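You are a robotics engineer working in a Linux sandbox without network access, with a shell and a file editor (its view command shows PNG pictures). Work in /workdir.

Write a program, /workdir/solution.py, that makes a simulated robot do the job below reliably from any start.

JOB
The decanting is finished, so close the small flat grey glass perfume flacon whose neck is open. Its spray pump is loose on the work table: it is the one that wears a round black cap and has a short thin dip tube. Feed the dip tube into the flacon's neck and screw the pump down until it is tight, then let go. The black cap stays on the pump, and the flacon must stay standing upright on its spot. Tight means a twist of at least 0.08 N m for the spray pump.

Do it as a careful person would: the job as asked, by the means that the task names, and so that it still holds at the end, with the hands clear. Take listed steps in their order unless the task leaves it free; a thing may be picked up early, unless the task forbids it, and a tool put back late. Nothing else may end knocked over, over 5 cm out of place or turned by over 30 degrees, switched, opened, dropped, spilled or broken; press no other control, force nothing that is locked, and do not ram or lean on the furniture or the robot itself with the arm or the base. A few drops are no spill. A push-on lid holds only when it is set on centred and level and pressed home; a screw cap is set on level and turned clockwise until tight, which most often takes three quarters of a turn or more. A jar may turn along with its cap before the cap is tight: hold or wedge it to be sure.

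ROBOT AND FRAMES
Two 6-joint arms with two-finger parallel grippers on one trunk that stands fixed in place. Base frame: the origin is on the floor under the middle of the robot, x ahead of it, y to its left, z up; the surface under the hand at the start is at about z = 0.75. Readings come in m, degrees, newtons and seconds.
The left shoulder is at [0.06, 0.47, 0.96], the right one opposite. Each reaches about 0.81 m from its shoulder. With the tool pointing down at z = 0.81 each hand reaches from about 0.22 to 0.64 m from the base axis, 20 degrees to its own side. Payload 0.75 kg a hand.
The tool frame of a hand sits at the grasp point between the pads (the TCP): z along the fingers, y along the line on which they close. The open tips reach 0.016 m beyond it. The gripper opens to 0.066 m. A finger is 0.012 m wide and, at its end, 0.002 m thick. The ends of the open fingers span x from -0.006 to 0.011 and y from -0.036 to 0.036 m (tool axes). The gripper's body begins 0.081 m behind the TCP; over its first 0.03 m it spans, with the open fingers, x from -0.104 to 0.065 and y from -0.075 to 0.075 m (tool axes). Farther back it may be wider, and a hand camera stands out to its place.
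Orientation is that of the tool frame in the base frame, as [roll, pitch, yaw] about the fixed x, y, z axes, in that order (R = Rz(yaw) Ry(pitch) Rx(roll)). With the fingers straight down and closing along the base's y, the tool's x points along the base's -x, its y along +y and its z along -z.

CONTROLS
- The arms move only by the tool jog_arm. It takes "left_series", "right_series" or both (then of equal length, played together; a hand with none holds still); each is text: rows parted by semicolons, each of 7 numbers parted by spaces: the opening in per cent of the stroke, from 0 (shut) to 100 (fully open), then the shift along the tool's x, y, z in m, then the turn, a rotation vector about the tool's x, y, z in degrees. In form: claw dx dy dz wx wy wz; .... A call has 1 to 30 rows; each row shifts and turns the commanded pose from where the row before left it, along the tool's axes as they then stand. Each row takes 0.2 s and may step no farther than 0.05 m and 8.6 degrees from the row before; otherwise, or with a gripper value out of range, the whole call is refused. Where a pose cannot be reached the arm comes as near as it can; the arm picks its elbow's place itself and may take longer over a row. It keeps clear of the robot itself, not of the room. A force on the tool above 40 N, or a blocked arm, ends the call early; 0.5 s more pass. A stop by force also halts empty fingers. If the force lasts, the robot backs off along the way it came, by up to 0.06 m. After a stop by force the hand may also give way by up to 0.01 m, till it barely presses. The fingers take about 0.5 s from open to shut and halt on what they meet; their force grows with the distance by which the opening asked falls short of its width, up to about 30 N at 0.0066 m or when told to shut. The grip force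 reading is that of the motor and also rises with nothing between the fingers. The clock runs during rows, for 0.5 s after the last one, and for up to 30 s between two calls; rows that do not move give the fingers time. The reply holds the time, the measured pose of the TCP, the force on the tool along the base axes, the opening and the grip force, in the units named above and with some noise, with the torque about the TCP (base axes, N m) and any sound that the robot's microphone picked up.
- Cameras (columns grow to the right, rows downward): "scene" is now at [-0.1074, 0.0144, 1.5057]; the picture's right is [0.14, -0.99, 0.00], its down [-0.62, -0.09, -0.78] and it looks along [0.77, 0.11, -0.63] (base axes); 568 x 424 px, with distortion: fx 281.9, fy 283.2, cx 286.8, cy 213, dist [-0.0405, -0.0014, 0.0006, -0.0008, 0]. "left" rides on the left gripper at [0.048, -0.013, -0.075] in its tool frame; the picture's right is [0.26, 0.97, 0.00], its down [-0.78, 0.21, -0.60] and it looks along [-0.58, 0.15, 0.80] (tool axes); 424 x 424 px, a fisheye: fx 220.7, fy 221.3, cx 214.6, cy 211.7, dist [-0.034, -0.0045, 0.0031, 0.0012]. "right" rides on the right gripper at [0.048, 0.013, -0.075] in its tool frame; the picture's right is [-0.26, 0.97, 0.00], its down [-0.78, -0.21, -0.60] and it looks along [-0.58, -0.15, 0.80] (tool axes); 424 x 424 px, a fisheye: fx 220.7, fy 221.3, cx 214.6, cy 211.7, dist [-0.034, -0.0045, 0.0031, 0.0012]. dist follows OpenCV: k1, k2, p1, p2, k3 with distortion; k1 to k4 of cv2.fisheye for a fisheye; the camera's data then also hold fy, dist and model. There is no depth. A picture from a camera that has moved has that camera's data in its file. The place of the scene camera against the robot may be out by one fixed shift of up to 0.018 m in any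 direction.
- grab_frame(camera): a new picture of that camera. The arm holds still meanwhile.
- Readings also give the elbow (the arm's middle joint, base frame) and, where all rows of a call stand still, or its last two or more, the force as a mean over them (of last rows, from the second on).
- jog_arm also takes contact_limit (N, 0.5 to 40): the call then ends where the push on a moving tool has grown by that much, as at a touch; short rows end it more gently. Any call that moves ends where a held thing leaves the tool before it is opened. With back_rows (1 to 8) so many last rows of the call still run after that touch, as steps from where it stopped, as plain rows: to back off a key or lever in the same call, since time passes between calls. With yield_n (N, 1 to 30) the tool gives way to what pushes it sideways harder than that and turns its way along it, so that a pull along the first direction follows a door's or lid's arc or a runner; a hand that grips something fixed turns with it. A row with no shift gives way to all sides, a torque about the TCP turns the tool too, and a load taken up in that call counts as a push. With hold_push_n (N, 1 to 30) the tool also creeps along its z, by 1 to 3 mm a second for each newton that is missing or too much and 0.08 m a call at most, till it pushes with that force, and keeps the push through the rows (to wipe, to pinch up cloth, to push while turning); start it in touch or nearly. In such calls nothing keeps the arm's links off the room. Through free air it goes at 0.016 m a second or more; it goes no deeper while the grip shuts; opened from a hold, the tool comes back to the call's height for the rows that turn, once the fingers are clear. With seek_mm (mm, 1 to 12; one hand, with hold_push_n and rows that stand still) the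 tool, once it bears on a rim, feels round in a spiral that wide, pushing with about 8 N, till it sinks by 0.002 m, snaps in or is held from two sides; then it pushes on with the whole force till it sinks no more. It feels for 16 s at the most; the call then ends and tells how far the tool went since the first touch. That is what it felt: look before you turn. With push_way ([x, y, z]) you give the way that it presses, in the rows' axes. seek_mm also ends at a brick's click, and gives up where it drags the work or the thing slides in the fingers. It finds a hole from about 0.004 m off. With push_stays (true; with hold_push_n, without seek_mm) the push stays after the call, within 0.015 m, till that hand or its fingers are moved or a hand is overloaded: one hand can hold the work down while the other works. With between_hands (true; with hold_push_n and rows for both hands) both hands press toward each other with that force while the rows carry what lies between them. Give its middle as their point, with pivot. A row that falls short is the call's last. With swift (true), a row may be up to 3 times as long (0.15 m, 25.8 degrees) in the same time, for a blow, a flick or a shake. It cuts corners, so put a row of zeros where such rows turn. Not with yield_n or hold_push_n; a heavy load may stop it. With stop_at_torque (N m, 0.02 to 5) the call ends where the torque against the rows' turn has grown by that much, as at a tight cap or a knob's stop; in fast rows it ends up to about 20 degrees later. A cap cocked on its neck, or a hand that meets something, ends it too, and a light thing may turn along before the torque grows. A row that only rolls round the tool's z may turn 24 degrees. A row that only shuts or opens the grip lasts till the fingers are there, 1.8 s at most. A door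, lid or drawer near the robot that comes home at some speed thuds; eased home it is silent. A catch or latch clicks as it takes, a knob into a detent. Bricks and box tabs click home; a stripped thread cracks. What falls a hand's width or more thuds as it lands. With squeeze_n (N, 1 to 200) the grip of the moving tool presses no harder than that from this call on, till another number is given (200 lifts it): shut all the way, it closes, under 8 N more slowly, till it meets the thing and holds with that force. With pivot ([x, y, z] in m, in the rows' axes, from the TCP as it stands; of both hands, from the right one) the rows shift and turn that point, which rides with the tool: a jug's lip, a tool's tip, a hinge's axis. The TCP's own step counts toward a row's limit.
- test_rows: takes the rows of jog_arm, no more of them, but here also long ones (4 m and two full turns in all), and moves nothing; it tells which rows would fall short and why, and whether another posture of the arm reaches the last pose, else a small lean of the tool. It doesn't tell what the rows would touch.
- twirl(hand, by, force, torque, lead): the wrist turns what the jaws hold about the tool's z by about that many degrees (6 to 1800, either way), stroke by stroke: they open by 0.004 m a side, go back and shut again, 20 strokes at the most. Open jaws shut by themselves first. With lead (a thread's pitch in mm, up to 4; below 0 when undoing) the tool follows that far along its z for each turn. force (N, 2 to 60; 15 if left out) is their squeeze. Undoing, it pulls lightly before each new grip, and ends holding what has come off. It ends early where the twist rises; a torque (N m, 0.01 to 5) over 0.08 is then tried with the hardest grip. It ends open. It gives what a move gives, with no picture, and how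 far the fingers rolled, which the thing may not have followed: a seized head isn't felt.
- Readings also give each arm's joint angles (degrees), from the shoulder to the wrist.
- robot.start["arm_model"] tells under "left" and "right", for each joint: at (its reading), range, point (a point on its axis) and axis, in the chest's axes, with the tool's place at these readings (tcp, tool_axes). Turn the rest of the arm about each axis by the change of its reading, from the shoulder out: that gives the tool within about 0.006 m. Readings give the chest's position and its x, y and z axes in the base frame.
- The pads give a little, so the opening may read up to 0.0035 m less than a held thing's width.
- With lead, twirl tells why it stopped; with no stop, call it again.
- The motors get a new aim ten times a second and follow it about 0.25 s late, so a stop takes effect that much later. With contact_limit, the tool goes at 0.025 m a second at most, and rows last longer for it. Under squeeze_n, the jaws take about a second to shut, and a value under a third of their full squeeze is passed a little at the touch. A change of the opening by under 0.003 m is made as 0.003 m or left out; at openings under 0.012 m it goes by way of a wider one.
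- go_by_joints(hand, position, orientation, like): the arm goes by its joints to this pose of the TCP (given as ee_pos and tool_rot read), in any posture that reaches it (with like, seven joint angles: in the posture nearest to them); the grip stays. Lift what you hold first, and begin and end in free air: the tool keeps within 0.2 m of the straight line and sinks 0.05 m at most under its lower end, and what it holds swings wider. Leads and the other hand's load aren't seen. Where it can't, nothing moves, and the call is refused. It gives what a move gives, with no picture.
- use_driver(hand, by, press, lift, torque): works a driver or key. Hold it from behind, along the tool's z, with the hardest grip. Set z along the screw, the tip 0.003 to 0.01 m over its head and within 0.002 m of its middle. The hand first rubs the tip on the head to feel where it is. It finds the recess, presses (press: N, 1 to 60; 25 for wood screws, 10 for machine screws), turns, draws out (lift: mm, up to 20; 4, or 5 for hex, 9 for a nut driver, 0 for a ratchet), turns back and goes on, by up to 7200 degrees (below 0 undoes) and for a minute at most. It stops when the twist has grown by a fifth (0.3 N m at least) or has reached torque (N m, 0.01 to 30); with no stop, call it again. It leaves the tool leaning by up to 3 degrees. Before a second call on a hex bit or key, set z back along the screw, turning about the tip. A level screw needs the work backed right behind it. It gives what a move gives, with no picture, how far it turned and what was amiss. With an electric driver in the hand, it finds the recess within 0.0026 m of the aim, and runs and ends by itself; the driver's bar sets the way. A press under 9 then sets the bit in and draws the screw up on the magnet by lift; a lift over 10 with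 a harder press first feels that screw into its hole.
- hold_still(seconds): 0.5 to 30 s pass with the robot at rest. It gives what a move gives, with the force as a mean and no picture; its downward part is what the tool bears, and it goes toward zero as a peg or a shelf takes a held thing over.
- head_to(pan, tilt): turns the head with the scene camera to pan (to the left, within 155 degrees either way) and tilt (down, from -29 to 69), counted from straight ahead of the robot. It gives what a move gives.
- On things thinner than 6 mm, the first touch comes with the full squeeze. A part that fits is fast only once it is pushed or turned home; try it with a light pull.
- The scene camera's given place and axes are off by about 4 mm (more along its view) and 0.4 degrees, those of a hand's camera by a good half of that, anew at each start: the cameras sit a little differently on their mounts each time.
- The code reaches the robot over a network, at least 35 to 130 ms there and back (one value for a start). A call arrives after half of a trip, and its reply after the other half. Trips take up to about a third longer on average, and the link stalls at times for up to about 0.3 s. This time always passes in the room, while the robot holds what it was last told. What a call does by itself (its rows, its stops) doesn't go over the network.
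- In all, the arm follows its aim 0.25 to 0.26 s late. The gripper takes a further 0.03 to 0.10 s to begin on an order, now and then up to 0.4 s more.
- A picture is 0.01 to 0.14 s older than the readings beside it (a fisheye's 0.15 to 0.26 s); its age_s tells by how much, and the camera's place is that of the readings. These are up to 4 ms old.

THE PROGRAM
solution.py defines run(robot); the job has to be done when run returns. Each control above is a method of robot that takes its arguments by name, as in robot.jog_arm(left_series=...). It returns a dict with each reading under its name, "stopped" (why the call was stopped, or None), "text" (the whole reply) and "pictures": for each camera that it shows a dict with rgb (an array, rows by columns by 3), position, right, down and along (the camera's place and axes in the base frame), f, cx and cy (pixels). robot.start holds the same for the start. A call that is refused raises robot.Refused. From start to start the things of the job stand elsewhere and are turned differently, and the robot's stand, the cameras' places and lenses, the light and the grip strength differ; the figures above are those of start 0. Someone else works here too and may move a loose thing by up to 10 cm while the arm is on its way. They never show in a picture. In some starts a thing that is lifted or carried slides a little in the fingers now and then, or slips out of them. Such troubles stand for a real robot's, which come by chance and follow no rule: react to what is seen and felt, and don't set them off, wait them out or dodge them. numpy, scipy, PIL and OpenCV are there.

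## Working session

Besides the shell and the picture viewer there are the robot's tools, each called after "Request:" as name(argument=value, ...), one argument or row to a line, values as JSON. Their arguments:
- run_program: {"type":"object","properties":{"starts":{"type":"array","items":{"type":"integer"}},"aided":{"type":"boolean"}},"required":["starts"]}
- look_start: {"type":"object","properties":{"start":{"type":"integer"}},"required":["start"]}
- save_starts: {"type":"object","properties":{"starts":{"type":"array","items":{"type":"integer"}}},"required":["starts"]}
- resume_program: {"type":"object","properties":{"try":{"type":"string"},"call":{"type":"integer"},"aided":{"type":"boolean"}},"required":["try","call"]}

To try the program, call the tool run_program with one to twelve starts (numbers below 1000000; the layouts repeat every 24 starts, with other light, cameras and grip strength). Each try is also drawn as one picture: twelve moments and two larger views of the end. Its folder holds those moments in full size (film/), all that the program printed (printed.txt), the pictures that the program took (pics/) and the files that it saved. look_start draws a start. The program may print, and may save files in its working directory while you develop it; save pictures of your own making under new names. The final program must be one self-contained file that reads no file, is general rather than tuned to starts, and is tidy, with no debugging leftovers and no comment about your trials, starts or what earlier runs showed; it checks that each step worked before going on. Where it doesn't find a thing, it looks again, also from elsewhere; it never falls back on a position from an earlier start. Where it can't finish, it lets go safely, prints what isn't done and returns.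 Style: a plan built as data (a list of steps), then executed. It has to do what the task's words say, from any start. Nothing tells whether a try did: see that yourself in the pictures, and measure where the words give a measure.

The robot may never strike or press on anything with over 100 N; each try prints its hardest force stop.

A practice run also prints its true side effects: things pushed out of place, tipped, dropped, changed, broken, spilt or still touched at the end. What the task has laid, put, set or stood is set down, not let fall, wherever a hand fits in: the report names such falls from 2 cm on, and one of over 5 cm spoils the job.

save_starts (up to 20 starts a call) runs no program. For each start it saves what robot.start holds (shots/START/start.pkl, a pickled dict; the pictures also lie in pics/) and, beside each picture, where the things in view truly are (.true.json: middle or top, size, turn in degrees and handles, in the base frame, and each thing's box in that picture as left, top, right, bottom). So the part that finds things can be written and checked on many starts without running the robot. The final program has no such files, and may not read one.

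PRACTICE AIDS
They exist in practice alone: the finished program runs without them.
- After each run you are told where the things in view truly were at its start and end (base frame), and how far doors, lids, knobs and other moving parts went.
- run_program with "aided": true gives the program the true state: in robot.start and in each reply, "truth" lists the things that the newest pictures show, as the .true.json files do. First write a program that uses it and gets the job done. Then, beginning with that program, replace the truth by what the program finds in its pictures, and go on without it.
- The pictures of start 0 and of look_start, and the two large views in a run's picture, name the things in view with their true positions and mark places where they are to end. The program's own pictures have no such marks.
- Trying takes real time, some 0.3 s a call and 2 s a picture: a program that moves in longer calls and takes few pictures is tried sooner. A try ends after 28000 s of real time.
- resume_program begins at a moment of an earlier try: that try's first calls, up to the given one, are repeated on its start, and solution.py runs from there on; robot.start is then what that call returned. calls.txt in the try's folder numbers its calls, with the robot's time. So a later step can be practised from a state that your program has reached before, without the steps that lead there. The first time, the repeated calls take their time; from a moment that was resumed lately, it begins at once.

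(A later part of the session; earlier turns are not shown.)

```bash
cd /workdir && cat src/e_job.py
```

```text
# ---------------------------------------------------------------- the job

WORK_CENTRE, WORK_HALF = np.array([0.42, 0.0, TABLE]), (0.23, 0.32)
COMB = list(product((0.34, 0.49), (0.0, 0.17, -0.17)))
MIDWAY = np.array([0.33, 0.0, TABLE])   # both arms reach here
AROUND = np.arange(0, 360, 10)
FEED_GRIP = (FEED_SLANT, 180)
ON_TOP = 0.018 * UP                     # from a grip round the lying cap to fingertips that rest on it
BEHIND = CAP_HALF + 0.007               # this far from its middle they pass its end
SLIDES = np.outer((-1, 1), np.arange(0.025, 0.09, 0.01)).ravel()        # counted toward the tube
STAND_OFF = 0.05                        # from this far back the feeding hand sees the whole flacon
SCREW_OPENING = 0.046
DRIFT = 0.007                           # a flacon dragged farther than this is slid back
THREAD = 400                            # degrees that take the pump past the end of its thread
PUSH, FIRM_PUSH = 9, 17                 # N; they keep the flacon from turning, yet do not prise the cap off the pump
PULL = -3                               # this takes the flacon's weight off the table
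FACING = 12                             # degrees by which the flacon may end turned
PROOF_TWIST, PROOF = 98, 10             # degrees of a quick twist, and how many of them the flacon must follow
LAST_TWIST = 117

# The cap sits on the pump by friction: the faster it slips round, the more twist it passes on, up to a limit.
Speed = namedtuple("Speed", "step pace")
SLOW, BRISK, QUICK = Speed(14, 0.6), Speed(9, 3.0), Speed(14, 3.0)

# What has become of the pump.
LOST, HEMMED, AWKWARD = "still loose", "lying too near the flacon", "lying awkwardly"
CARRIED, HANDY = "being moved", "lying within reach"
HELD, SUNK, ON_NECK = "in the hand", "held on the neck", "loose on the neck"
THREADED, SLIPPING, HOME = "on the thread", "not turning with its cap", "screwed home but not tight"
ASKEW, TIGHT, DONE = "tight on a flacon that has turned", "tight but unchecked", "done"

Grip = namedtuple("Grip", "cost arm angles")


class Job:
    def __init__(self, robot):
        self.link = Link(robot)
        self.arms = [Arm(self.link, side) for side in ("left", "right")]
        self.views = [View(robot.start["pictures"]["scene"])]
        self.table = Table(self.views[0])
        self.surveys = 0
        self.eyes = []                  # the places from which a hand has looked at the table
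        self.state = LOST
        self.pump = None                # where it lies
        self.arm = None                 # the arm that works it
        self.slides = 0                 # how often it has been slid along the table
        self.blind = []                 # the tool's axes wherever a hovering hand could not make out the pump
        self.feeds = []                 # the azimuths from which feeding has been tried
        self.feeds_in_grip = 0          # and how often since the pump was last picked up
        self.watched = None             # the flacon and the held pump as the other hand's camera sees them
        self.stroke = None
        self.push = PUSH
        self.turned = 0.0               # degrees by which the pump has been screwed down
        self.spun = 0.0                 # and by which the flacon has turned along

    def other(self, arm):
        return self.arms[arm is self.arms[0]]

    @property
    def mouth(self):
        return np.r_[self.table.flacon.place[:2], TABLE + FLACON_HEIGHT]

    @property
    def cap(self):
        """The cap on the neck, where the last picture put it."""
        place, axes, score = self.table.flacon
        return Sight(place + SEATED * axes[:, 2], axes, score)

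    @property
    def yaw(self):
        return azimuth(self.table.flacon.axes[:, 0])

    # ---- moving about

    def travel(self, arm, place, axes):
        goal = arm.linkage.joints(place, axes)
        if arm.linkage.slack(goal) < -9:
            raise Setback(f"the {arm.side} arm cannot reach there")
        arm.follow(route(self.table, arm, self.other(arm), goal), pace=0.7 if arm.load else 1.0)

    def park(self, arm):
        toward = 25 * arm.linkage.sign
        place = arm.linkage.shoulder + 0.25 * heading(toward) + 0.07 * UP
        if length(place - arm.place) > 0.03:
            self.travel(arm, place, leaning(toward, 0))

    def park_both(self):
        for arm in sorted(self.arms, key=lambda arm: -arm.place[2]):
            self.park(arm)

    def backdrop_cost(self, target, sights):
        """How poorly a thing would stand out from what lies behind it along these lines of sight."""
        behind = target + sights * ((target[2] - TABLE) / np.maximum(-sights[..., 2:], 0.01))
        return dazzle(sights) + np.minimum(shortfall(self.table.room(behind), 0.03, 0.025), 3)

    def look_at(self, target, distance, slope):
        """A picture of a target, taken by an empty hand from a fresh place at about this distance and elevation."""
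        options = []
        for arm in self.arms:
            places, axes, sights = viewpoints(arm, target)
            costs = (self.table.cost(arm, places, axes, FULL_OPENING) + self.backdrop_cost(target, sights)
                     + ((length(sights) - distance) / 0.03) ** 2 + ((elevation(sights) - slope) / 12) ** 2
                     + shortfall(places[:, 2], TABLE + 0.11, 0.005)
                     + sum(shortfall(length(target - sights - eye), 0.12, 0.06) for eye in self.eyes[-4:])
                     + np.abs(arm.linkage.joints(places, axes) - arm.joints).max(1) / 100)
            best = np.argmin(costs)
            options.append((np.inf if arm.load else costs[best], arm, places[best], axes[best]))
        _, arm, place, axes = options[cheapest([option[0] for option in options], "look at the table")[0]]
        self.park(self.other(arm))
        arm.open(FULL_OPENING)
        self.travel(arm, place, axes)
        self.eyes.append(place + axes @ arm.camera)
        return arm.view()

    # ---- finding the things

    def find_flacon(self):
        self.park_both()
        self.link.call("head_to", pan=(0, 10, -10)[self.surveys % 3], tilt=52)
        self.surveys += 1
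        self.views = [View(self.link.picture("scene"))]
        self.table.chart(self.views[0])
        self.table.flacon = self.locate(search_any_flacon if self.feeds else search_flacon, FLACON_SURE, "the flacon")
        self.table.align(self.views[0])

    def inspect_neck(self):
        """Once feeding has been tried, the pump may stand on the neck or have fallen off it."""
        if not (self.feeds and self.capped(self.look_at(self.mouth, 0.16, 55), 0.03)):
            self.state = LOST
        elif self.state == LOST:
            self.state = ON_NECK

    def find_pump(self):
        if self.feeds and self.capped(self.views[-1], 0.01):
            self.state = ON_NECK
        else:
            self.pump = self.locate(search_pump, PUMP_SURE, "the pump")
            self.judge_lie()

    def locate(self, search, sure, name):
        """Follow the head camera's leads, and then comb the table, until a hand's picture shows the thing."""
        def best_in(view):
            below = np.r_[view.eye[:2], TABLE]
            return ranked(sight for sight in search(view, below, 1.2 * (view.eye[2] - TABLE))
                          if elevation(sight.place - view.eye) > 38 and self.table.room(sight.place) > -0.015)[0]

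        leads = [lead.place for lead in search(self.views[0], WORK_CENTRE, WORK_HALF)[:3]
                 if lead.score > LEAD and self.table.room(lead.place) > -0.015]
        best = ranked(map(best_in, self.views[1:]))[0]
        for lead in leads + COMB:
            if best.score > sure:
                break
            self.views.append(self.look_at(np.r_[lead[:2], TABLE + 0.02], 0.2, 70))
            best = best_in(self.views[-1])
        if best.score <= sure:
            raise Setback(f"{name} is not to be seen on the table")
        return best

    def sight_pump(self, view):
        """Find the lying pump in a close picture, near where it was or farther off."""
        pump = ranked(search_pump(view, self.pump.place, half)[0] for half in (0.05, 0.14))[0]
        if pump.score < PUMP_SURE:
            raise Setback("the pump is not where it was seen")
        self.pump = pump
        self.follow_pump(view, 0.003)

    def follow_pump(self, view, doubt, table=TABLE):
        pump = refine(pump_score, view, self.pump, doubt, 0, spin=3, depth=0.005)
        self.pump = view.at_height(pump, table + CAP_RADIUS)
        if self.pump.score < PUMP_SEEN:
            raise Setback("the pump is no longer under the hand")

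    def sight_flacon(self, view):
        """The flacon in a close picture, near where it was."""
        sight = seek_open(view, Sight(self.mouth, about("z", self.yaw), 0))
        if sight.score < FLACON_SEEN:
            raise Setback("the flacon is not where it was seen")
        return sight

    def capped(self, view, reach, tilt=np.eye(3), lean=3):
        """Whether a close picture shows the cap standing on the flacon; if so, the flacon's place is renewed."""
        flacon = seek_closed(view, self.table.flacon, reach, tilt, lean)
        self.table.flacon = flacon or self.table.flacon
        return bool(flacon)

    # ---- picking up and laying down

    def lying(self):
        """The lying pump's place and the azimuth of its tube."""
        return self.pump.place, azimuth(self.pump.axes[:, 2])

    def grip_cost(self, arm, cap, tube, slant, spin, roll=0.0):
        """How awkward grips are, and how poor the view of the pump is from over them."""
        places, axes = grip_pose(cap, tube, slant, spin, roll)
        sights = cap - places - HOVER * upward(axes) - axes @ arm.camera
        return (self.table.cost(arm, places, axes, SNUG_OPENING, HOVER) + (roll / 12) ** 2
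                + dazzle(sights) + shortfall(elevation(sights), 62, 6)
                + sum(shortfall(length(length(axes - tried)), 0.9, 0.25) for tried in self.blind))

    def feed_costs(self, arm, towards):
        """How awkward it is to feed the tube with the fingers pointing to these azimuths."""
        near = feed_pose(self.mouth, towards, SEATED)
        far = feed_pose(self.mouth - STAND_OFF * heading(towards), towards, TUBE_END + 0.025)
        costs = self.table.cost(arm, *near, 0, 0.07, flacon=False), self.table.cost(arm, *far, 0, flacon=False)
        return np.maximum(*costs) + self.backdrop_cost(self.mouth, heading(towards) - 0.6 * UP)

    def plan_feed_grip(self):
        """The ways to take the pump as it lies so that it can be stood upright over the neck."""
        return [Grip(self.grip_cost(arm, *self.lying(), *FEED_GRIP) + self.feed_costs(arm, AROUND).min(),
                     arm, FEED_GRIP) for arm in self.arms]

    def staging_spots(self):
        """Places and azimuths at which the pump would lie well for the feeding grip, with their costs."""
        x, y, tubes = choices(np.arange(0.27, 0.48, 0.03), np.arange(-0.24, 0.25, 0.03), range(0, 360, 15))
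        spots = np.column_stack([x, y, np.full_like(x, TABLE + CAP_RADIUS)])
        costs = np.min([np.maximum(*(self.grip_cost(arm, spots, tubes + off, *FEED_GRIP) for off in (-10, 10)))
                        + self.feed_costs(arm, AROUND).min() for arm in self.arms], 0)
        costs = np.minimum(costs, 25 + 100 * length(spots - MIDWAY))
        for point in (spots, spots + TUBE_END * heading(tubes), spots - 0.1 * heading(tubes)):
            costs += shortfall(self.table.from_flacon(point), 0.07, 0.02)
        costs += shortfall(self.table.room(spots), 0.07, 0.02) + length(spots - self.pump.place) / 0.3
        few = np.argsort(costs)[:600]
        return spots[few], tubes[few], costs[few]

    def plan_carry(self):
        """The ways to take the pump as it lies and lay it on a good staging spot."""
        spots, tubes, costs = self.staging_spots()
        grips = choices(range(-50, 41, 5), (0, 180), range(-24, 25, 8))
        plans = []
        for arm in self.arms:
            picks = self.grip_cost(arm, *self.lying(), *grips) + (grips[0] / 30) ** 2
            for k in np.argsort(picks)[:12]:
                onward = (costs + self.grip_cost(arm, spots, tubes, *grips[:2, k])).min()
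                plans.append(Grip(picks[k] + onward, arm, tuple(grips[:, k])))
        return plans

    def slide_costs(self, arm, grip):
        """How poorly each of the slides would get the pump clear, with the fingers that push it at these angles."""
        (cap, tube), gap, forward = self.lying(), self.table.from_flacon, np.sign(SLIDES)
        track = cap + np.linspace(0, SLIDES, 10)[..., None] * heading(tube)
        behind = np.outer(forward, BEHIND * heading(tube))
        hand = np.maximum(*(self.grip_cost(arm, place - behind + ON_TOP, tube, *grip) for place in (cap, track[-1])))
        return (hand + (grip[0] / 30) ** 2 + shortfall(grip[0] * forward, 0, 5) + (SLIDES / 0.08) ** 2
                + shortfall(gap(cap + 0.025 * grip_pose(cap, tube, *grip)[1][:, 0]), 0.02, 0.006)
                + shortfall(gap(track[-1]), 0.055, 0.007)
                + shortfall(gap(track).min(0), min(gap(cap), CAP_RADIUS + 0.005), 0.001)
                + shortfall(gap(track + TUBE_END * heading(tube)).min(0), 0.008, 0.001) * (forward > 0))

    def plan_slide(self):
        """The ways to push the pump along its axis, with the fingertips across it and the camera on the open side."""
        grips = list(product(range(-30, 31, 10), (90, 270), range(-24, 25, 8)))
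        return [Grip(self.slide_costs(arm, grip).min(), arm, grip) for arm, grip in product(self.arms, grips)]

    def hover_over_pump(self, planner):
        """Hover over the pump and plan anew by what the hand sees, until the plan holds; gives its arm and grip.

        The arms disagree a little on where things are, so the one that is there is favoured more and more."""
        def ready(plan):
            return plan.arm is arm and length(turn_vector(grip_pose(*self.lying(), *plan.angles)[1] @ axes.T)) < 16

        plan = min(planner(), key=lambda plan: plan.cost)
        for favour in (3, 6, 12, 24, 48):
            cost, arm, grip = plan
            cheapest([cost], "take the pump")
            self.park(self.other(arm))
            cap, tube = self.lying()
            place, axes = grip_pose(cap, tube, *grip)
            place = place + (TABLE + 0.018 + HOVER - place[2]) * upward(axes)
            roomy = self.table.gap(balls(arm, arm.linkage.joints(place, axes), FULL_OPENING)) > 0.02
            arm.open(FULL_OPENING if roomy else PICK_OPENING)
            self.travel(arm, place, axes)
            view = arm.view()
            self.blind.append(axes)
            self.sight_pump(view)
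            self.blind.pop()
            flacon, error = search_flacon(view, self.pump.place, 0.12)[0], self.pump.place - cap
            if flacon.score > FLACON_SURE:
                self.table.flacon = flacon
            elif length(error) < 0.02:
                self.table.flacon = self.table.flacon._replace(place=self.table.flacon.place + error * LEVEL)
< truncated lines 283-401 >
...hts[few]) - toward)))) / 0.15) ** 2
            own = [balls(arm, arm.linkage.joints(*feed_pose(mouth - back * heading(toward), toward, height)), 0)
                   for back, height in ((0, SEATED), (0, 0.05), (0, 0.08), (STAND_OFF, 0.07))]
            gap = np.min([gap_between(cover, each) for each in own], 0)
            row += np.where(gap > 0.015, shortfall(gap, 0.04, 0.01), np.inf)
            row += shortfall(gap_between(lines, own[1]), 0.005, 0.005)
            row += sum(shortfall(abs(wrap(toward - tried)), 30, 10) for tried in self.feeds)
        i, k = cheapest(costs, "feed the tube and watch it")
        self.feeds.append(AROUND[i])
        return AROUND[i], places[few[k]], axes[few[k]]

    def come_over_neck(self):
        """Hold the pump upright over the flacon, with the other hand's camera looking on."""
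        arm, watcher = self.arm, self.other(self.arm)
        self.feeds_in_grip += 1
        toward, *watching = self.plan_feed()
        axes = feed_pose(self.mouth, toward, 0)[1]
        axes = righting(axes @ arm.load.axes[:, 2]) @ axes
        self.park(watcher)
        watcher.open(FULL_OPENING)
        over = (TUBE_END + 0.018) * UP - axes @ arm.load.place
        back = over + 0.007 * UP - STAND_OFF * heading(toward)
        self.travel(arm, self.mouth + back, axes)
        self.travel(watcher, *watching)
        watched, flacon = (self.sight_flacon(hand.view()) for hand in (watcher, arm))
        if length((flacon.place - self.mouth)[:2]) > 0.025:
            self.table.flacon = flacon
            arm.move(self.mouth + back, axes)
            flacon = self.sight_flacon(arm.view())
        arm.move(flacon.place + over, axes, 0.002)
        flacon = refine(body_score, view := arm.view(), flacon, 0.004, 1.5, spin=2, depth=0.002)
        self.table.flacon = refine(open_score, view, flacon, 0.0015, 1, spin=1, depth=0.002)
        pump = self.see_load(view)
        self.watched = watched, arm.in_tool(pump._replace(place=pump.place + watched.place - self.table.flacon.place))

    def sight_mouth(self, shown):
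        """The way from the cap to the mouth and the tube's direction, by the pictures of both hands.

        Each camera tells well how the neck lies to the side of the tube, and poorly how far behind it."""
        arm, view, score = self.arm, self.arm.view(), open_score if shown else body_score
        self.table.flacon = refine(score, view, self.table.flacon, 0.0015, 0.4, spin=0.5, depth=0.0005)
        sightings = [(view.eye, self.see_load(view, shown), self.table.flacon)]
        view, (flacon, load) = self.other(arm).view(), self.watched
        flacon, pump, whole = track(score, view, flacon, 0.0001), arm.in_base(load), shown == TUBE_END
        if whole:
            pump = seek(pump_score, view, pump, 0.015, offsets(13, 6) @ np.eye(3)[:2])
        pump = refine(partial(pump_score, shown=shown), view, pump, 0.002, 2 if whole else 0.5, depth=0.002 * whole)
        sightings.append((view.eye, pump, flacon))
        self.watched = flacon, arm.in_tool(pump)
        if whole and (min(flacon.score, self.table.flacon.score) < 0.75 * FLACON_SEEN or pump.score < 0.9 * TUBE_SEEN):
            raise Setback("the neck or the tube is out of sight")
        axes = arm.in_base(arm.load).axes
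        ways, ups = [], [(np.eye(3) / 5 ** 2, UP @ axes)]
        for eye, pump, flacon in sightings:
            basis = pump.axes.T @ frame(pump.place + shown * pump.axes[:, 2] - eye, pump.axes[:, 2])
            ways.append((basis / np.square([0.0003, 0.0015, 0.008]) @ basis.T, (flacon.place - pump.place) @ pump.axes))
            ups.append((np.outer(basis[:, 0], basis[:, 0]) / 1.5 ** 2, flacon.axes[:, 2] @ pump.axes))
        way, up = (np.linalg.solve(sum(w for w, _ in pairs), sum(w @ v for w, v in pairs)) for pairs in (ways, ups))
        axes = righting(-axes @ unit(up)) @ axes
        return axes @ way, axes[:, 2]

    def aim_tube(self):
        """Stand the pump upright with the tip of its tube just over the mouth."""
        arm = self.arm
        for attempt in range(7):
            way, tube = self.sight_mouth(TUBE_END)
            miss, lean = length((way - TUBE_END * tube)[:2]), np.degrees(length(tube[:2]))
            if miss < 0.003 and lean < 2 + attempt / 2 and -way[2] < TUBE_END + 0.012:
                return
            axes, tube = (righting(tube) @ arm.axes, -UP) if lean > 2 else (arm.axes, tube)
            over = way + (0.007 + min(miss, 0.008) / 3) * UP - TUBE_END * tube
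            arm.move(arm.in_base(arm.load).place + over - axes @ arm.load.place, axes, 0.001)
        raise Setback("the tube's tip does not settle over the mouth")

    def enter(self, end, shown, clearance, depth, tries):
        """Lower the part of the pump that ends at `end` this deep into the mouth; gives the tool's height at the rim.

        Each time that it lands on the rim, the odds of where the mouth truly is are revised."""
        arm, hole = self.arm, Hole(clearance)
        for attempt in range(tries):
            if attempt % 5 == 0:
                way, tube = self.sight_mouth(shown)
                rim, axes = arm.place + way - end * tube, arm.axes
                if length((rim - arm.place)[:2]) > 0.007:
                    raise Setback("the tube is not in line with the neck")
            if not arm.lower(arm.place[2] - rim[2] + depth, pose=(rim + hole.likeliest(), axes)):
                return rim[2]
            hole.missed(arm.place - rim)
            arm.move(np.r_[arm.place[:2], max(rim[2], arm.place[2]) + 0.006], axes)
        raise Setback("the pump does not go down into the neck")

    def feed_tube(self):
        self.enter(TUBE_END, TUBE_END, 0.0025, 0.014, 6)

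    def sink_housing(self):
        """Bring the pump down onto the thread; from then on the flacon would come along if it were lifted."""
        for _ in range(2):
            rim = self.enter(HOUSING_END, 0.033, 0.001, 0.007, 25)
            self.state = SUNK
            self.arm.lower(0.016)
            if -self.sight_mouth(0)[0][2] < HOUSING_END - 0.004:
                return self.seat_collar(rim - HOUSING_END + SEATED + 0.002)
            self.state = HELD
            self.arm.move(self.arm.place + 0.006 * UP)
        raise Setback("the neck does not take the pump")

    def seat_collar(self, seated):
        """While the tool stays over this height, the collar may stand on the rim: feel round until it drops over it."""
        arm, hole = self.arm, Hole(0.001)
        rim, axes = arm.place, arm.axes
        for _ in range(6):
            if arm.place[2] < max(seated, rim[2] - 0.003):
                return
            hole.missed(arm.place - rim)
            arm.move(np.r_[arm.place[:2], rim[2] + 0.004], axes)
            arm.lower(0.014, pose=(rim + hole.likeliest(), axes))

    def leave_pump(self):
        arm = self.arm
        arm.relax()
        self.table.flacon = self.table.flacon._replace(place=self.mouth)
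        self.state = ON_NECK
        arm.open(2 * CAP_RADIUS + 0.004)
        arm.open(0.044)
        arm.move(arm.place + 0.06 * UP - 0.02 * arm.axes[:, 2])

    # ---- screwing the pump down

    def plan_stroke(self):
        """The long, upright clockwise stroke round the cap that suits best."""
        plans = []
        for arm, lean, spin in product(self.arms, range(0, 41, 4), (0, 180)):
            firsts = leaning(np.arange(0, 360, 5), lean, spin)
            axes = arm.tilt @ firsts
            places = screw_place(self.mouth + SEATED * UP, axes)
            costs = self.table.cost(arm, places, axes, SCREW_OPENING, 0.01, flacon=False)
            joints = arm.linkage.joints(places, axes)
            costs[np.abs(joints - np.roll(joints, 1, 0)).max(1) > 20] = np.inf
            for span in (150, 120, 90, 70):
                along = np.array([np.roll(costs, k) for k in range(span // 5 + 1)])
                worst = 4 * along.max(0) + np.abs(np.roll(joints[:, 5], span // 10)) / 500
                plans.append((worst.min() + lean / 8 + (150 - span) / 40, Stroke(arm, firsts[np.argmin(worst)], span)))
        return plans[cheapest([plan[0] for plan in plans], "turn the cap")[0]][1]

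    def sight_cap(self, reach, lean=3):
        view = self.arm.view()
        if not self.capped(view, reach, self.arm.tilt, lean):
            raise Setback("the cap is not to be seen on the flacon")
        return view

    def approach_cap(self):
        """Bring the open fingers down round the cap, as they stand at the end of a stroke."""
        self.stroke = self.plan_stroke()
        arm = self.arm = self.stroke.arm
        self.park(self.other(arm))
        arm.open(FULL_OPENING)
        axes = self.stroke.axes(1.0)
        self.travel(arm, screw_place(self.mouth + SEATED * UP, axes) - 0.07 * axes[:, 2], axes)
        for reach, back in ((0.03, 0.03), (0.008, 0.005)):
            self.sight_cap(reach)
            arm.move(screw_place(self.cap.place, axes) - back * axes[:, 2], axes, 0.002)
        self.learn_stroke()

    def learn_stroke(self):
        """Go back along the stroke with open fingers and see, at three places, how the hand must stand."""
        arm, stroke = self.arm, self.stroke
        arm.open(FULL_OPENING)
        for share in (1.0, 0.5, 0.0):
            axes = stroke.axes(share)
            arm.move(screw_place(stroke.caps.get(share, self.cap.place), axes) + 0.003 * UP, axes, 0.002, pace=1.0)
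            stroke.learn(share, self.sight_cap(0.012).eye, self.cap)
        arm.open(SCREW_OPENING)

    def come_round(self):
        """Bring the open fingers to the beginning of the stroke and see where the cap is now."""
        place, axes = self.stroke.pose(0.0)
        self.arm.move(place + 0.002 * UP, axes, pace=1.0)
        self.sight_cap(0.012, lean=0.7)
        self.stroke.renew(self.cap.place)

    def grip_cap(self, share):
        """Take hold of the cap, and slide the flacon back by it if the strokes have dragged it from its spot."""
        arm, stroke = self.arm, self.stroke
        arm.move(*stroke.pose(share), within=0.001)
        arm.relax()
        arm.shut(30)
        if not arm.holds_cap():
            raise Setback("the fingers missed the cap")
        if length(stroke.drift) > DRIFT:
            start = arm.place
            arm.move(start - stroke.drift, pace=0.3)
            stroke.shift((arm.place - start) * LEVEL)

    def release_cap(self):
        self.arm.relax()
        self.arm.open(SCREW_OPENING)
        self.arm.move(self.arm.place + 0.006 * UP)

    def twist(self, angle, push, speed=SLOW, way_back=None):
        """Grip the cap, bear down, turn it, let go and come back; gives the angle by which the flacon followed."""
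        arm, yaw, span = self.arm, self.yaw, self.stroke.span
        angle = np.clip(angle, -span, span)
        share = max(-angle / span, 0)
        self.grip_cap(share)
        arm.bear_along([], push)
        arm.bear_along(self.stroke.path(share, angle, speed.step), push, speed.pace)
        if push < 0:
            arm.lower(0.03)
        self.release_cap()
        (way_back or self.come_round)()
        followed = wrap(yaw - self.yaw - angle / 2, 180) + angle / 2
        self.spun = wrap(self.spun + followed)
        if self.link.popped:
            self.state = SLIPPING
            raise Setback("the cap has come loose on the pump")
        return followed

    def start_thread(self):
        """The first stroke also sets the pump level, so the stroke is learned anew on the way back."""
        self.twist(self.stroke.span, self.push, way_back=self.learn_stroke)
        self.state, self.turned = THREADED, 0.0

    def run_down(self):
        """Turn the pump to the end of its thread, bearing down harder if the flacon turns along."""
        for _ in range(12):
            if self.turned > THREAD:
                return
            angle = min(self.stroke.span, THREAD - self.turned + 30)
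            followed = self.twist(angle, self.push)
            self.turned += angle - followed
            if followed > max(angle / 4, PROOF):
                self.push = min(self.push + 3, FIRM_PUSH)
        raise Setback("the pump does not run down its thread")

    def prove_home(self):
        """A quick twist carries the pressed-down flacon round on the table only once the pump is home."""
        if not any(self.twist(PROOF_TWIST, FIRM_PUSH - ease, QUICK) > PROOF for ease in (0, 3, 6, 9)):
            self.state = SLIPPING
            raise Setback("the twist does not reach the flacon")
        self.state = HOME

    def tighten(self):
        """Give the pump all the twist that its cap can pass on, bearing down harder while the flacon gives way."""
        angle = min(LAST_TWIST, self.stroke.span)
        for more in (0, 2, 4):
            followed = self.twist(angle, FIRM_PUSH + more, BRISK)
            print(f"  under {FIRM_PUSH + more} N the flacon followed by {followed:.0f} of {angle} degrees")
            if followed < angle / 5:
                break
        self.state = ASKEW

    def face_as_before(self):
        """Turn the flacon back with its weight taken off the table, so that no twist reaches the thread."""
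        for _ in range(4):
            if abs(self.spun) > FACING:
                self.twist(-self.spun, PULL)
        if length(self.stroke.drift) > DRIFT:
            self.grip_cap(0.0)
            self.release_cap()
        self.state = TIGHT

    def press_cap_home(self):
        """Press on the cap's top with shut fingers, which sets it level."""
        arm, (place, axes) = self.arm, self.stroke.pose(0.0)
        over = place + (CAP_HALF + 0.008) * UP + (axes @ PAD - axes @ FINGERTIP) * LEVEL
        arm.move(over, axes, 0.002)
        arm.shut(30)
        if not arm.lower(0.016):
            raise Setback("the cap is not under the fingers")
        arm.bear_along([], FIRM_PUSH)
        arm.relax()
        arm.move(over, axes)
        arm.open(SCREW_OPENING)
        self.come_round()
        if self.link.popped:
            raise Setback("the cap does not snap home")
        self.state = ON_NECK

    def check_closed(self):
        if not self.capped(self.look_at(self.mouth, 0.16, 55), 0.03):
            raise Setback("the cap is not to be seen on the flacon")
        self.park_both()
        self.state = DONE

    # ---- after a setback

    def back_off(self):
        """Let go of a pump that stands on the neck, and raise both hands."""
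        if self.state == SUNK:
            self.leave_pump()
        for arm in self.arms:
            if arm.load and not arm.holds_cap():
                arm.load, self.state = None, LOST
            if not arm.load and arm.opening < PICK_OPENING:
                arm.relax()
                arm.open(PICK_OPENING)
            arm.rise(TABLE + 0.135)
        if self.state in (HEMMED, AWKWARD, HANDY):
            self.state = LOST
        if self.state == HELD and self.feeds_in_grip >= 2:
            self.state = CARRIED
```

```bash
cd /workdir && sed -n 280,405p src/e_job.py; cat src/h_plan.py
```

```text
                self.table.flacon = flacon
            elif length(error) < 0.02:
                self.table.flacon = self.table.flacon._replace(place=self.table.flacon.place + error * LEVEL)
            plan = min(planner(), key=lambda plan: plan.cost - favour * (int(plan.arm is arm) + ready(plan)))
            if ready(plan) and length(error) < 0.03 and np.isfinite(plan.cost):
                return arm, plan.angles
        raise Setback("the hand does not come to rest over the pump")

    def slide_clear(self):
        """Feel for the cap's height, set the fingertips behind it and push it along until there is room to grip it."""
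        arm, grip = self.hover_over_pump(self.plan_slide)
        self.slides += 1
        arm.shut(30)
        for height, within, doubt in ((0.045, 0.003, 0.004), (0.018, 0.0015, 0.003)):
            place, axes = grip_pose(*self.lying(), *grip)
            arm.move(place + ON_TOP + height * upward(axes), axes, within)
            self.follow_pump(arm.view(), doubt)
        cap, tube = self.lying()
        way = SLIDES[cheapest(self.slide_costs(arm, grip), "slide the pump")] * heading(tube)
        if not arm.lower(0.03, pose=grip_pose(cap + ON_TOP, tube, *grip)):
            raise Setback("the cap is not under the fingers")
        top, back = arm.place, -BEHIND * unit(way)
        for offset in (0.006 * UP, 0.006 * UP + back, back - 0.006 * UP):
            arm.move(top + offset, axes, 0.0015)
        arm.move(top + 0.7 * back - 0.006 * UP + way, axes, pace=0.2)
        self.pump, self.state = self.pump._replace(place=cap + way), LOST
        arm.move(arm.place + 0.06 * UP + 0.5 * back)
        arm.open(PICK_OPENING)
        self.sight_pump(arm.view())
        self.judge_lie()

    def pick_up(self, planner, state):
        """Go down round the cap until the fingertips touch the table, grip it and lift it."""
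        self.arm, grip = self.hover_over_pump(planner)
        arm = self.arm
        tight = self.table.from_flacon(self.pump.place) < 0.045
        for height, within, doubt in ((0.06, 0.003, 0.004), (0.03, 0.002, 0.003), (0.014, 0.0015, 0.002)):
            place, axes = grip_pose(*self.lying(), *grip)
            arm.open(SNUG_OPENING if tight and height < 0.03 else PICK_OPENING)
            arm.move(place + height * upward(axes), axes, within)
            self.follow_pump(arm.view(), doubt)
        arm.lower(0.028, pose=grip_pose(*self.lying(), *grip), way=upward(axes))
        arm.relax()
        self.follow_pump(arm.view(), 0.002, arm.place[2] + lowest_tip(arm.axes))
        load = arm.in_tool(self.pump)
        arm.shut(30)
        if not arm.holds_cap():
            raise Setback("the fingers missed the cap")
        arm.load = Sight(load.place * [1, 0, 1], frame(load.axes[:, 2] * [1, 0, 1], np.array([0, 1.0, 0])), 0)
        self.state = state
        arm.move(arm.place + HOVER * upward(axes))
        if self.see_load(arm.view()).score < PUMP_SEEN:
            raise Setback("the pump is not to be seen in the fingers")

    def see_load(self, view, shown=TUBE_END):
        """The pump in the fingers, as it sat there before unless it has plainly shifted or pivoted."""
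        arm, score = self.arm, partial(pump_score, shown=shown)
        if not arm.holds_cap():
            raise Setback("the pump has slipped out of the fingers")
        before = arm.in_base(arm.load)
        pump = track(score, view, before, 0.0005)
        if shown == TUBE_END:
            pivoted = seek(score, view, before, 0.009, np.outer(range(-60, 61, 6), arm.axes[:, 1]))
            pump = pivoted if pivoted.score > pump.score + 0.15 else pump
        if pump.score > TUBE_SEEN:
            arm.load = arm.in_tool(pump)
        return arm.in_base(arm.load)._replace(score=pump.score)

    def lay_down(self):
        """Set the held pump down where it will lie well for the feeding grip."""
        arm, (spots, tubes, costs) = self.arm, self.staging_spots()
        tube = arm.in_tool(self.see_load(arm.view())).axes[:, 2]
        grip = np.clip(np.degrees(np.arcsin(tube[2])), -50, 45), 180 * (tube[0] > 0)
        best = cheapest(costs + self.grip_cost(arm, spots, tubes, *grip), "lay the pump down")
        spot, axes = spots[best], grip_pose(spots[best], tubes[best], *grip)[1]
        self.park(self.other(arm))
        self.travel(arm, spot - axes @ arm.load.place + HOVER * UP, axes)
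        self.see_load(arm.view())
        arm.move(spot - axes @ arm.load.place + 0.012 * UP, axes)
        if not arm.lower(0.035, 0.0025):
            raise Setback("the table does not take the pump")
        arm.relax()
        self.pump, self.state = arm.in_base(arm.load), LOST
        arm.open(2 * CAP_RADIUS + 0.006)
        arm.open(PICK_OPENING)
        arm.move(arm.place + HOVER * UP)
        self.sight_pump(arm.view())
        self.judge_lie()

    def judge_lie(self):
        def least(planner):
            return min(plan.cost for plan in planner())

        if least(self.plan_feed_grip) < 8:
            self.state = HANDY
        elif self.table.from_flacon(self.pump.place) > 0.037:
            self.state = AWKWARD
        else:
            self.state = HEMMED if least(self.plan_slide) + 2 + 8 * self.slides < least(self.plan_carry) else AWKWARD

    def take_to_move(self):
        self.pick_up(self.plan_carry, CARRIED)

    def take_to_feed(self):
        self.feeds_in_grip = 0
        self.pick_up(self.plan_feed_grip, HELD)

    # ---- feeding the tube into the neck

    def plan_feed(self):
        """The azimuth to which the feeder's fingers point, and a pose from which the other hand looks across them."""
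        arm, watcher, mouth = self.arm, self.other(self.arm), self.mouth
        places, axes, sights = viewpoints(watcher, mouth)
        views = (self.table.cost(watcher, places, axes, FULL_OPENING)
                 + sum(self.backdrop_cost(mouth + up * UP, sights + up * UP) for up in (0.01, 0.02, 0.03, 0.04))
                 + (length(sights) / 0.12) ** 2 + ((elevation(sights) - 38) / 9) ** 2)
        few = np.argsort(views)[:200]
        cover = balls(watcher, watcher.linkage.joints(places[few], axes[few]), FULL_OPENING)
        lines = mouth - sights[few, None] * np.linspace(0.3, 1, 8)[:, None], np.full(8, 0.012)
        costs = self.feed_costs(arm, AROUND)[:, None] + views[few]
        for row, toward in zip(costs, AROUND):
            row += ((1 - np.abs(np.sin(np.radians(azimuth(sights[few]) - toward)))) / 0.15) ** 2
            own = [balls(arm, arm.linkage.joints(*feed_pose(mouth - back * heading(toward), toward, height)), 0)
                   for back, height in ((0, SEATED), (0, 0.05), (0, 0.08), (STAND_OFF, 0.07))]
            gap = np.min([gap_between(cover, each) for each in own], 0)
            row += np.where(gap > 0.015, shortfall(gap, 0.04, 0.01), np.inf)


# ---------------------------------------------------------------- the plan

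Step = namedtuple("Step", "aim action when")

ON_TABLE, IN_HAND = {LOST, HEMMED, AWKWARD, HANDY}, {CARRIED, HELD}
UNFINISHED = {ON_NECK, THREADED, SLIPPING, HOME, ASKEW}
ON_FLACON = UNFINISHED | {TIGHT}

PLAN = [
    Step("raise the hands", Job.back_off, {SUNK} | ON_TABLE | IN_HAND | ON_FLACON),
    Step("look at the neck", Job.inspect_neck, {LOST} | ON_FLACON),
    Step("find the flacon", Job.find_flacon, {LOST} | IN_HAND),
    Step("find the pump", Job.find_pump, {LOST}),
    Step("slide the pump clear of the flacon", Job.slide_clear, {HEMMED}),
    Step("take the pump to move it", Job.take_to_move, {AWKWARD}),
    Step("lay the pump within reach", Job.lay_down, {CARRIED}),
    Step("take the pump to feed it", Job.take_to_feed, {HANDY}),
    Step("hold the pump over the neck", Job.come_over_neck, {HELD}),
    Step("aim the tube at the mouth", Job.aim_tube, {HELD}),
    Step("feed the tube into the neck", Job.feed_tube, {HELD}),
    Step("sink the pump onto the neck", Job.sink_housing, {HELD}),
    Step("leave the pump on the neck", Job.leave_pump, {SUNK}),
    Step("bring the fingers round the cap", Job.approach_cap, UNFINISHED),
    Step("press the cap home on the pump", Job.press_cap_home, {SLIPPING}),
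    Step("start the pump on its thread", Job.start_thread, {ON_NECK}),
    Step("screw the pump down", Job.run_down, {THREADED}),
    Step("check that the pump is home", Job.prove_home, {THREADED}),
    Step("tighten the pump", Job.tighten, {HOME}),
    Step("turn the flacon to face as it did", Job.face_as_before, {ASKEW}),
    Step("let go", Job.back_off, {TIGHT}),
    Step("look at the closed flacon", Job.check_closed, {TIGHT}),
]
RETREAT = [
    PLAN[0],
    Step("put the pump down", Job.lay_down, IN_HAND),
    Step("take the hands away", Job.park_both, ON_TABLE | ON_FLACON),
]
ROUNDS = 14


def execute(job, steps):
    """Do those of the steps that the state of the job calls for, up to the first setback."""
    try:
        for step in steps:
            if job.state in step.when:
                print(step.aim)
                step.action(job)
    except Setback as setback:
        print("setback:", setback)


def run(robot):
    job = Job(robot)
    for _ in range(ROUNDS):
        execute(job, PLAN)
        if job.state == DONE:
            print("done: the pump is tight on the flacon")
            return
    for step in RETREAT:
        execute(job, [step])
    print(f"not done: the pump is {job.state}")
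```

```bash
cd /workdir && cat src/c_arm.py
```

```text
# ---------------------------------------------------------------- arms

FULL_OPENING = 0.066
REACH = 0.578                                           # farther out, joint friction reads as a large force
PLAY = np.array([0.16, 0.63, 0.4, 0.2, 0.2, 0.2])       # degrees by which friction holds each joint back
MOST_BIAS = np.array([0.3, 0.4, 0.7, 0.8, 0.8, 0.8])    # and by which its sag may differ from the usual
STIFFNESS = np.array([5.0, 5.4, 7.0, 1.0, 1.0, 1.0])    # N m per degree
SHOULDER = np.eye(6)[1]

Posture = namedtuple("Posture", "place axes elbow wrist")


class Linkage:
    """Kinematics of one arm, for many poses at once, with the wrist always bent the same way."""

    def __init__(self, start, side):
        model = start["arm_model"][side]
        shoulder, elbow, wrist = np.array(model["point"])[[1, 3, 5]]
        self.sign = -1 if side == "left" else 1
        self.shoulder = np.array(start["chest position"]) + shoulder
        self.upper, self.fore = length(elbow - shoulder), length(wrist - elbow)
        self.hand = length(np.array(model["tcp"]) - wrist)
        ahead = (elbow - shoulder) @ heading(self.sign * model["at"][0])
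        self.crank = np.degrees(np.arctan2(ahead, (elbow - shoulder)[2])) - model["at"][1]
        self.limits = np.delete(np.array(model["range"]), 2, 0) + [4, -4]
        self.limits[2, 0] = self.bend(REACH) + self.crank
        self.limits[4, 0] = 12

    def bend(self, distance):
        cosine = (distance ** 2 - self.upper ** 2 - self.fore ** 2) / (2 * self.upper * self.fore)
        return np.degrees(np.arccos(np.clip(cosine, -1, 1)))

    def posture(self, joints):
        q = np.moveaxis(np.asarray(joints), -1, 0)
        base = about("z", self.sign * q[0])
        elbow = self.shoulder + (base @ about("y", q[1] + self.crank))[..., 2] * self.upper
        fore = base @ about("y", q[1] + q[2])
        wrist = elbow + fore[..., 2] * self.fore
        axes = fore @ about("z", self.sign * q[3]) @ about("y", q[4]) @ about("z", self.sign * q[5])
        return Posture(wrist + axes[..., 2] * self.hand, axes, elbow, wrist)

    def joints(self, place, axes):
        wrist = place - axes[..., 2] * self.hand - self.shoulder
        bend = self.bend(length(wrist))
        lifted = np.arctan2(self.fore * np.sin(np.radians(bend)), self.upper + self.fore * np.cos(np.radians(bend)))
        pitch = np.degrees(np.arctan2(length(wrist[..., :2]), wrist[..., 2]) - lifted)
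        m = np.swapaxes(about("z", azimuth(wrist)) @ about("y", pitch + bend), -1, -2) @ axes
        return np.stack([self.sign * azimuth(wrist), pitch - self.crank, bend + self.crank,
                         self.sign * azimuth(m[..., 2]), np.degrees(np.arccos(np.clip(m[..., 2, 2], -1, 1))),
                         self.sign * np.degrees(np.arctan2(m[..., 2, 1], -m[..., 2, 0]))], -1)

    def slack(self, joints):
        """Degrees to the nearest limit; below zero where the posture is not to be used."""
        return np.minimum(joints - self.limits[:, 0], self.limits[:, 1] - joints).min(-1)

    def jacobian(self, joints):
        """Shift (m) and turn (degrees) of the tool for each degree of each joint."""
        now, moved = self.posture(joints), self.posture(joints + 0.01 * np.eye(6))
        return np.hstack([moved.place - now.place, turn_vector(moved.axes @ now.axes.T)]).T / 0.01

    def band(self, joints):
        """The middle and the half width of the commands that leave these joints standing.

        The shoulder sags and sticks the more, the farther out it carries the wrist."""
        out = length((self.posture(joints).wrist - self.shoulder)[:2])
        return joints + SHOULDER * (0.72 - 2.8 * out), PLAY + SHOULDER * 1.1 * out

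    def bearing(self, joints, force):
        """By how much the commands must lead for the tool to bear down with this force."""
        return -np.degrees(self.jacobian(joints)[2]) * force / STIFFNESS


class Link:
    """The robot and its latest readings."""

    def __init__(self, robot):
        self.robot, self.readings = robot, robot.start
        self.popped = False         # a push-on cap was heard to pop off and has not snapped home since

    def call(self, control, **arguments):
        try:
            reply = getattr(self.robot, control)(**arguments)
        except self.robot.Refused as refusal:
            raise Setback(f"{control} was refused: {refusal}") from refusal
        self.readings = {**self.readings, **reply}
        pop, snap = (str(reply.get("heard")).rfind(sound) for sound in ("pop", "snap"))
        self.popped = self.popped if pop == snap else pop > snap
        return reply

    def picture(self, camera):
        return self.call("grab_frame", camera=camera)["pictures"][camera]


class Arm:
    """One arm, steered by its joints so that their play and sag can be allowed for."""

    def __init__(self, link, side):
        self.link, self.side = link, side
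        self.linkage = Linkage(link.robot.start, side)
        self.camera = np.array([0.048, 0.013 * self.linkage.sign, -0.075])
        self.opening = min(float(self.read("gripper_width")), FULL_OPENING)
        self.load = None            # the held pump, in the tool's frame
        self.aim = self.joints      # the joints as commanded
        self.bias = np.zeros(6)     # how far the friction's band has been found to be off
        self.mounting = mounting_error(View(link.robot.start["pictures"][side], self.hand))
        self.tilt = np.eye(3)       # how the true vertical leans in this arm's readings, over the flacon

    def read(self, name):
        return np.array(self.link.readings[f"{self.side}_{name}"], float)

    @property
    def place(self):
        return self.read("ee_pos")

    @property
    def axes(self):
        return Rotation.from_euler("xyz", self.read("tool_rot"), degrees=True).as_matrix()

    @property
    def hand(self):
        return self.place, self.axes, float(self.read("gripper_width"))

    @property
    def joints(self):
        """The joint readings, refined by the finer reading of the tool's place."""
        joints = np.delete(self.read("joint angles"), 2)
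        miss = self.place - self.linkage.posture(joints).place
        system = np.vstack([self.linkage.jacobian(joints)[:3] * 1000, np.eye(6)])
        return joints + np.linalg.lstsq(system, np.r_[miss * 1000, np.zeros(6)], rcond=None)[0]

    @property
    def strain(self):
        """Where each command lies within the friction's band: at -1 or 1 the joint is about to move."""
        middle, play = self.linkage.band(self.joints)
        return (self.aim - middle - self.bias) / play

    def in_base(self, sight):
        return Sight(self.place + self.axes @ sight.place, self.axes @ sight.axes, sight.score)

    def in_tool(self, sight):
        return Sight((sight.place - self.place) @ self.axes, self.axes.T @ sight.axes, sight.score)

    def view(self):
        picture = self.link.picture(self.side)
        return View(picture, self.hand, self.axes @ self.mounting)

    def rows(self, aims, pace):
        """Rows that lead the command through these joint values, at a share of the greatest pace."""
        joints = [self.aim]
        for aim in aims:
            fine = self.linkage.posture(np.linspace(joints[-1], aim, 9))
            shift = length(np.diff(fine.place, axis=0)).max() * 8
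            twist = length(turn_vector(fine.axes[1:] @ fine.axes[:-1].transpose(0, 2, 1))).max() * 8
            count = max(shift / 0.045, twist / 8.2, np.abs(aim - joints[-1]).max() / 10) / pace
            joints.extend(np.linspace(joints[-1], aim, max(1, int(np.ceil(count))) + 1)[1:])
        places, axes, _, _ = self.linkage.posture(np.array(joints))
        return [[*((places[i + 1] - places[i]) @ axes[i]), *turn_vector(axes[i].T @ axes[i + 1])]
                for i in range(len(joints) - 1)]

    def command(self, aims, pace=1.0, rest=1, **options):
        """Send the command through these joint values; returns why it was stopped, or None."""
        claw = 100 * self.opening / FULL_OPENING
        rows = [" ".join(f"{v:.6f}" for v in (claw, *row)) for row in self.rows(aims, pace) + [[0] * 6] * rest]
        stopped = None
        while rows and not stopped:
            series = {f"{self.side}_series": ";".join(rows[:30])}
            stopped, rows = self.link.call("jog_arm", **series, **options)["stopped"], rows[30:]
        if len(aims):
            self.aim = np.array(aims[-1])
        if stopped or np.abs(self.aim - self.joints).max() > 12:
            self.aim = self.joints
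        return stopped

    def lead(self, joints, strain, force=0.0):
        """The command that strains these joints so against their friction and bears down with a force."""
        middle, play = self.linkage.band(joints)
        return middle + self.bias + strain * play + self.linkage.bearing(joints, force)

    def follow(self, path, pace=1.0):
        """Draw the joints along a path, taking up their play wherever they reverse."""
        last, strain, aims = self.joints, self.strain, []
        for joints in path:
            way, far = np.sign(joints - last), np.abs(joints - last)
            needed = np.where(far > 1, way, np.where(far > 0.03, way * np.maximum(way * strain, 0.85), strain))
            if np.abs(needed - strain).max() > 1 and far.max() > 0.6:
                aims.append(self.lead(last, needed))
            aims.append(self.lead(joints, needed))
            last, strain = joints, needed
        stopped = self.command(aims, pace)
        if stopped:
            raise Setback(f"the {self.side} arm was stopped: {stopped}")
        if length(self.linkage.posture(last).place - self.place) > 0.012:
            raise Setback(f"something holds the {self.side} arm back")
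        self.bias = np.clip(self.bias + 0.35 * (far > 1) * np.clip(last - self.joints, -1, 1), -MOST_BIAS, MOST_BIAS)

    def bear_along(self, path, force, pace=1.0):
        """Follow a path while bearing down with about this force."""
        path = np.array([self.joints, *path])
        speed = np.gradient(path, axis=0) if len(path) > 1 else np.zeros((1, 6))
        loaded, moving = np.sign(self.linkage.bearing(path[0], force)), np.clip(np.abs(speed) / 0.15 - 0.5, 0, 1)
        strains = moving * np.sign(speed) + (1 - moving) * loaded
        stopped = self.command([self.lead(*pair, force) for pair in zip(path, strains)], pace, swift=pace > 1)
        if stopped:
            raise Setback(f"the {self.side} arm was stopped: {stopped}")

    def relax(self):
        """Take the push off the tool without moving it."""
        self.command([self.lead(self.joints, np.clip(self.strain, -0.6, 0.6) * (1 - SHOULDER))])

    def line(self, place, axes):
        """The joints along a straight line from where the tool is."""
        twist = turn_vector(axes @ self.axes.T)
        count = int(np.ceil(max(1, length(place - self.place) / 0.025, length(twist) / 8)))
        share = np.arange(1, count + 1)[:, None] / count
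        return self.linkage.joints(self.place + share * (place - self.place), turn(share * twist) @ self.axes)

    def reaches(self, path):
        jumps = np.abs(np.diff([self.joints, *path], axis=0)).max()
        return self.linkage.slack(path).min() >= min(-9, self.linkage.slack(self.joints) - 1) and jumps < 60

    def rise(self, height):
        """Bring the tool up to this height: straight where the arm can, else by the shoulder alone."""
        for level in np.arange(height, self.place[2], -0.03)[::-1]:
            path = self.line(np.r_[self.place[:2], level], self.axes)
            lift = (level - self.place[2]) / self.linkage.jacobian(self.joints)[2, 1]
            self.follow(path if self.reaches(path) else [self.joints + lift * SHOULDER], 0.6)

    def move(self, place, axes=None, within=None, pace=0.6):
        """Move in a straight line, and then trim the pose until it is right to `within` metres."""
        axes = self.axes if axes is None else axes
        path = self.line(place, axes)
        if not self.reaches(path):
            raise Setback(f"the {self.side} arm cannot reach there")
        self.follow(path, pace)
        for _ in range(4 if within else 0):
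            if length(place - self.place) < within and length(turn_vector(axes @ self.axes.T)) < 1.2:
                break
            self.trim(place, axes)

    def trim(self, place, axes):
        """A small step toward a pose that avoids reversing the stickiest joints."""
        joints, strain = self.joints, self.strain
        weights = np.repeat([1 / 0.0003, 1 / 0.5], 3)
        system = np.vstack([self.linkage.jacobian(joints) * weights[:, None], 0.7 * np.eye(6)])
        wanted = np.r_[np.r_[place - self.place, turn_vector(axes @ self.axes.T)] * weights, np.zeros(6)]
        options = []
        for used in ([0, 1, 2, 3, 4, 5], [0, 2, 3, 4, 5], [0, 3, 4, 5]):
            change = np.zeros(6)
            change[used] = np.linalg.lstsq(system[:, used], wanted, rcond=None)[0]
            reversing = (change * strain < -0.02) @ [0, 4, 1, 0, 0, 0]
            options.append((((system @ change - wanted) ** 2).sum() + reversing, change))
        self.follow([joints + min(options, key=lambda option: option[0])[1]])

    def lower(self, most, step=0.002, pose=None, way=UP):
        """Go down in short steps, along a line through a pose; returns whether something came to bear the tool."""
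        start, stalls = self.place, 0
        through, axes = pose or (start, self.axes)
        for _ in range(int(most / step) + 12):
            height = self.place[2]
            if stalls == 2 or start[2] - height > most - step / 2:
                break
            (self.trim if self.strain[1] > 0.7 else self.move)(through + (height - step - through[2]) * way, axes)
            stalls = stalls + 1 if height - self.place[2] < 0.4 * step and self.strain[1] > 1.25 else 0
        return start[2] - self.place[2] < most - step / 2

    def open(self, opening):
        if abs(opening - self.opening) > 0.001:
            self.opening, self.load = opening, None
            self.command([], rest=2)

    def shut(self, force):
        self.opening = 0.0
        if self.command([], squeeze_n=force):
            self.command([], squeeze_n=force)

    def holds_cap(self):
        """The pads give a little on the cap; the flacon's body would keep them a millimetre wider than this."""
        return self.opening == 0 and 0.017 < self.read("gripper_width") < 0.0215
```

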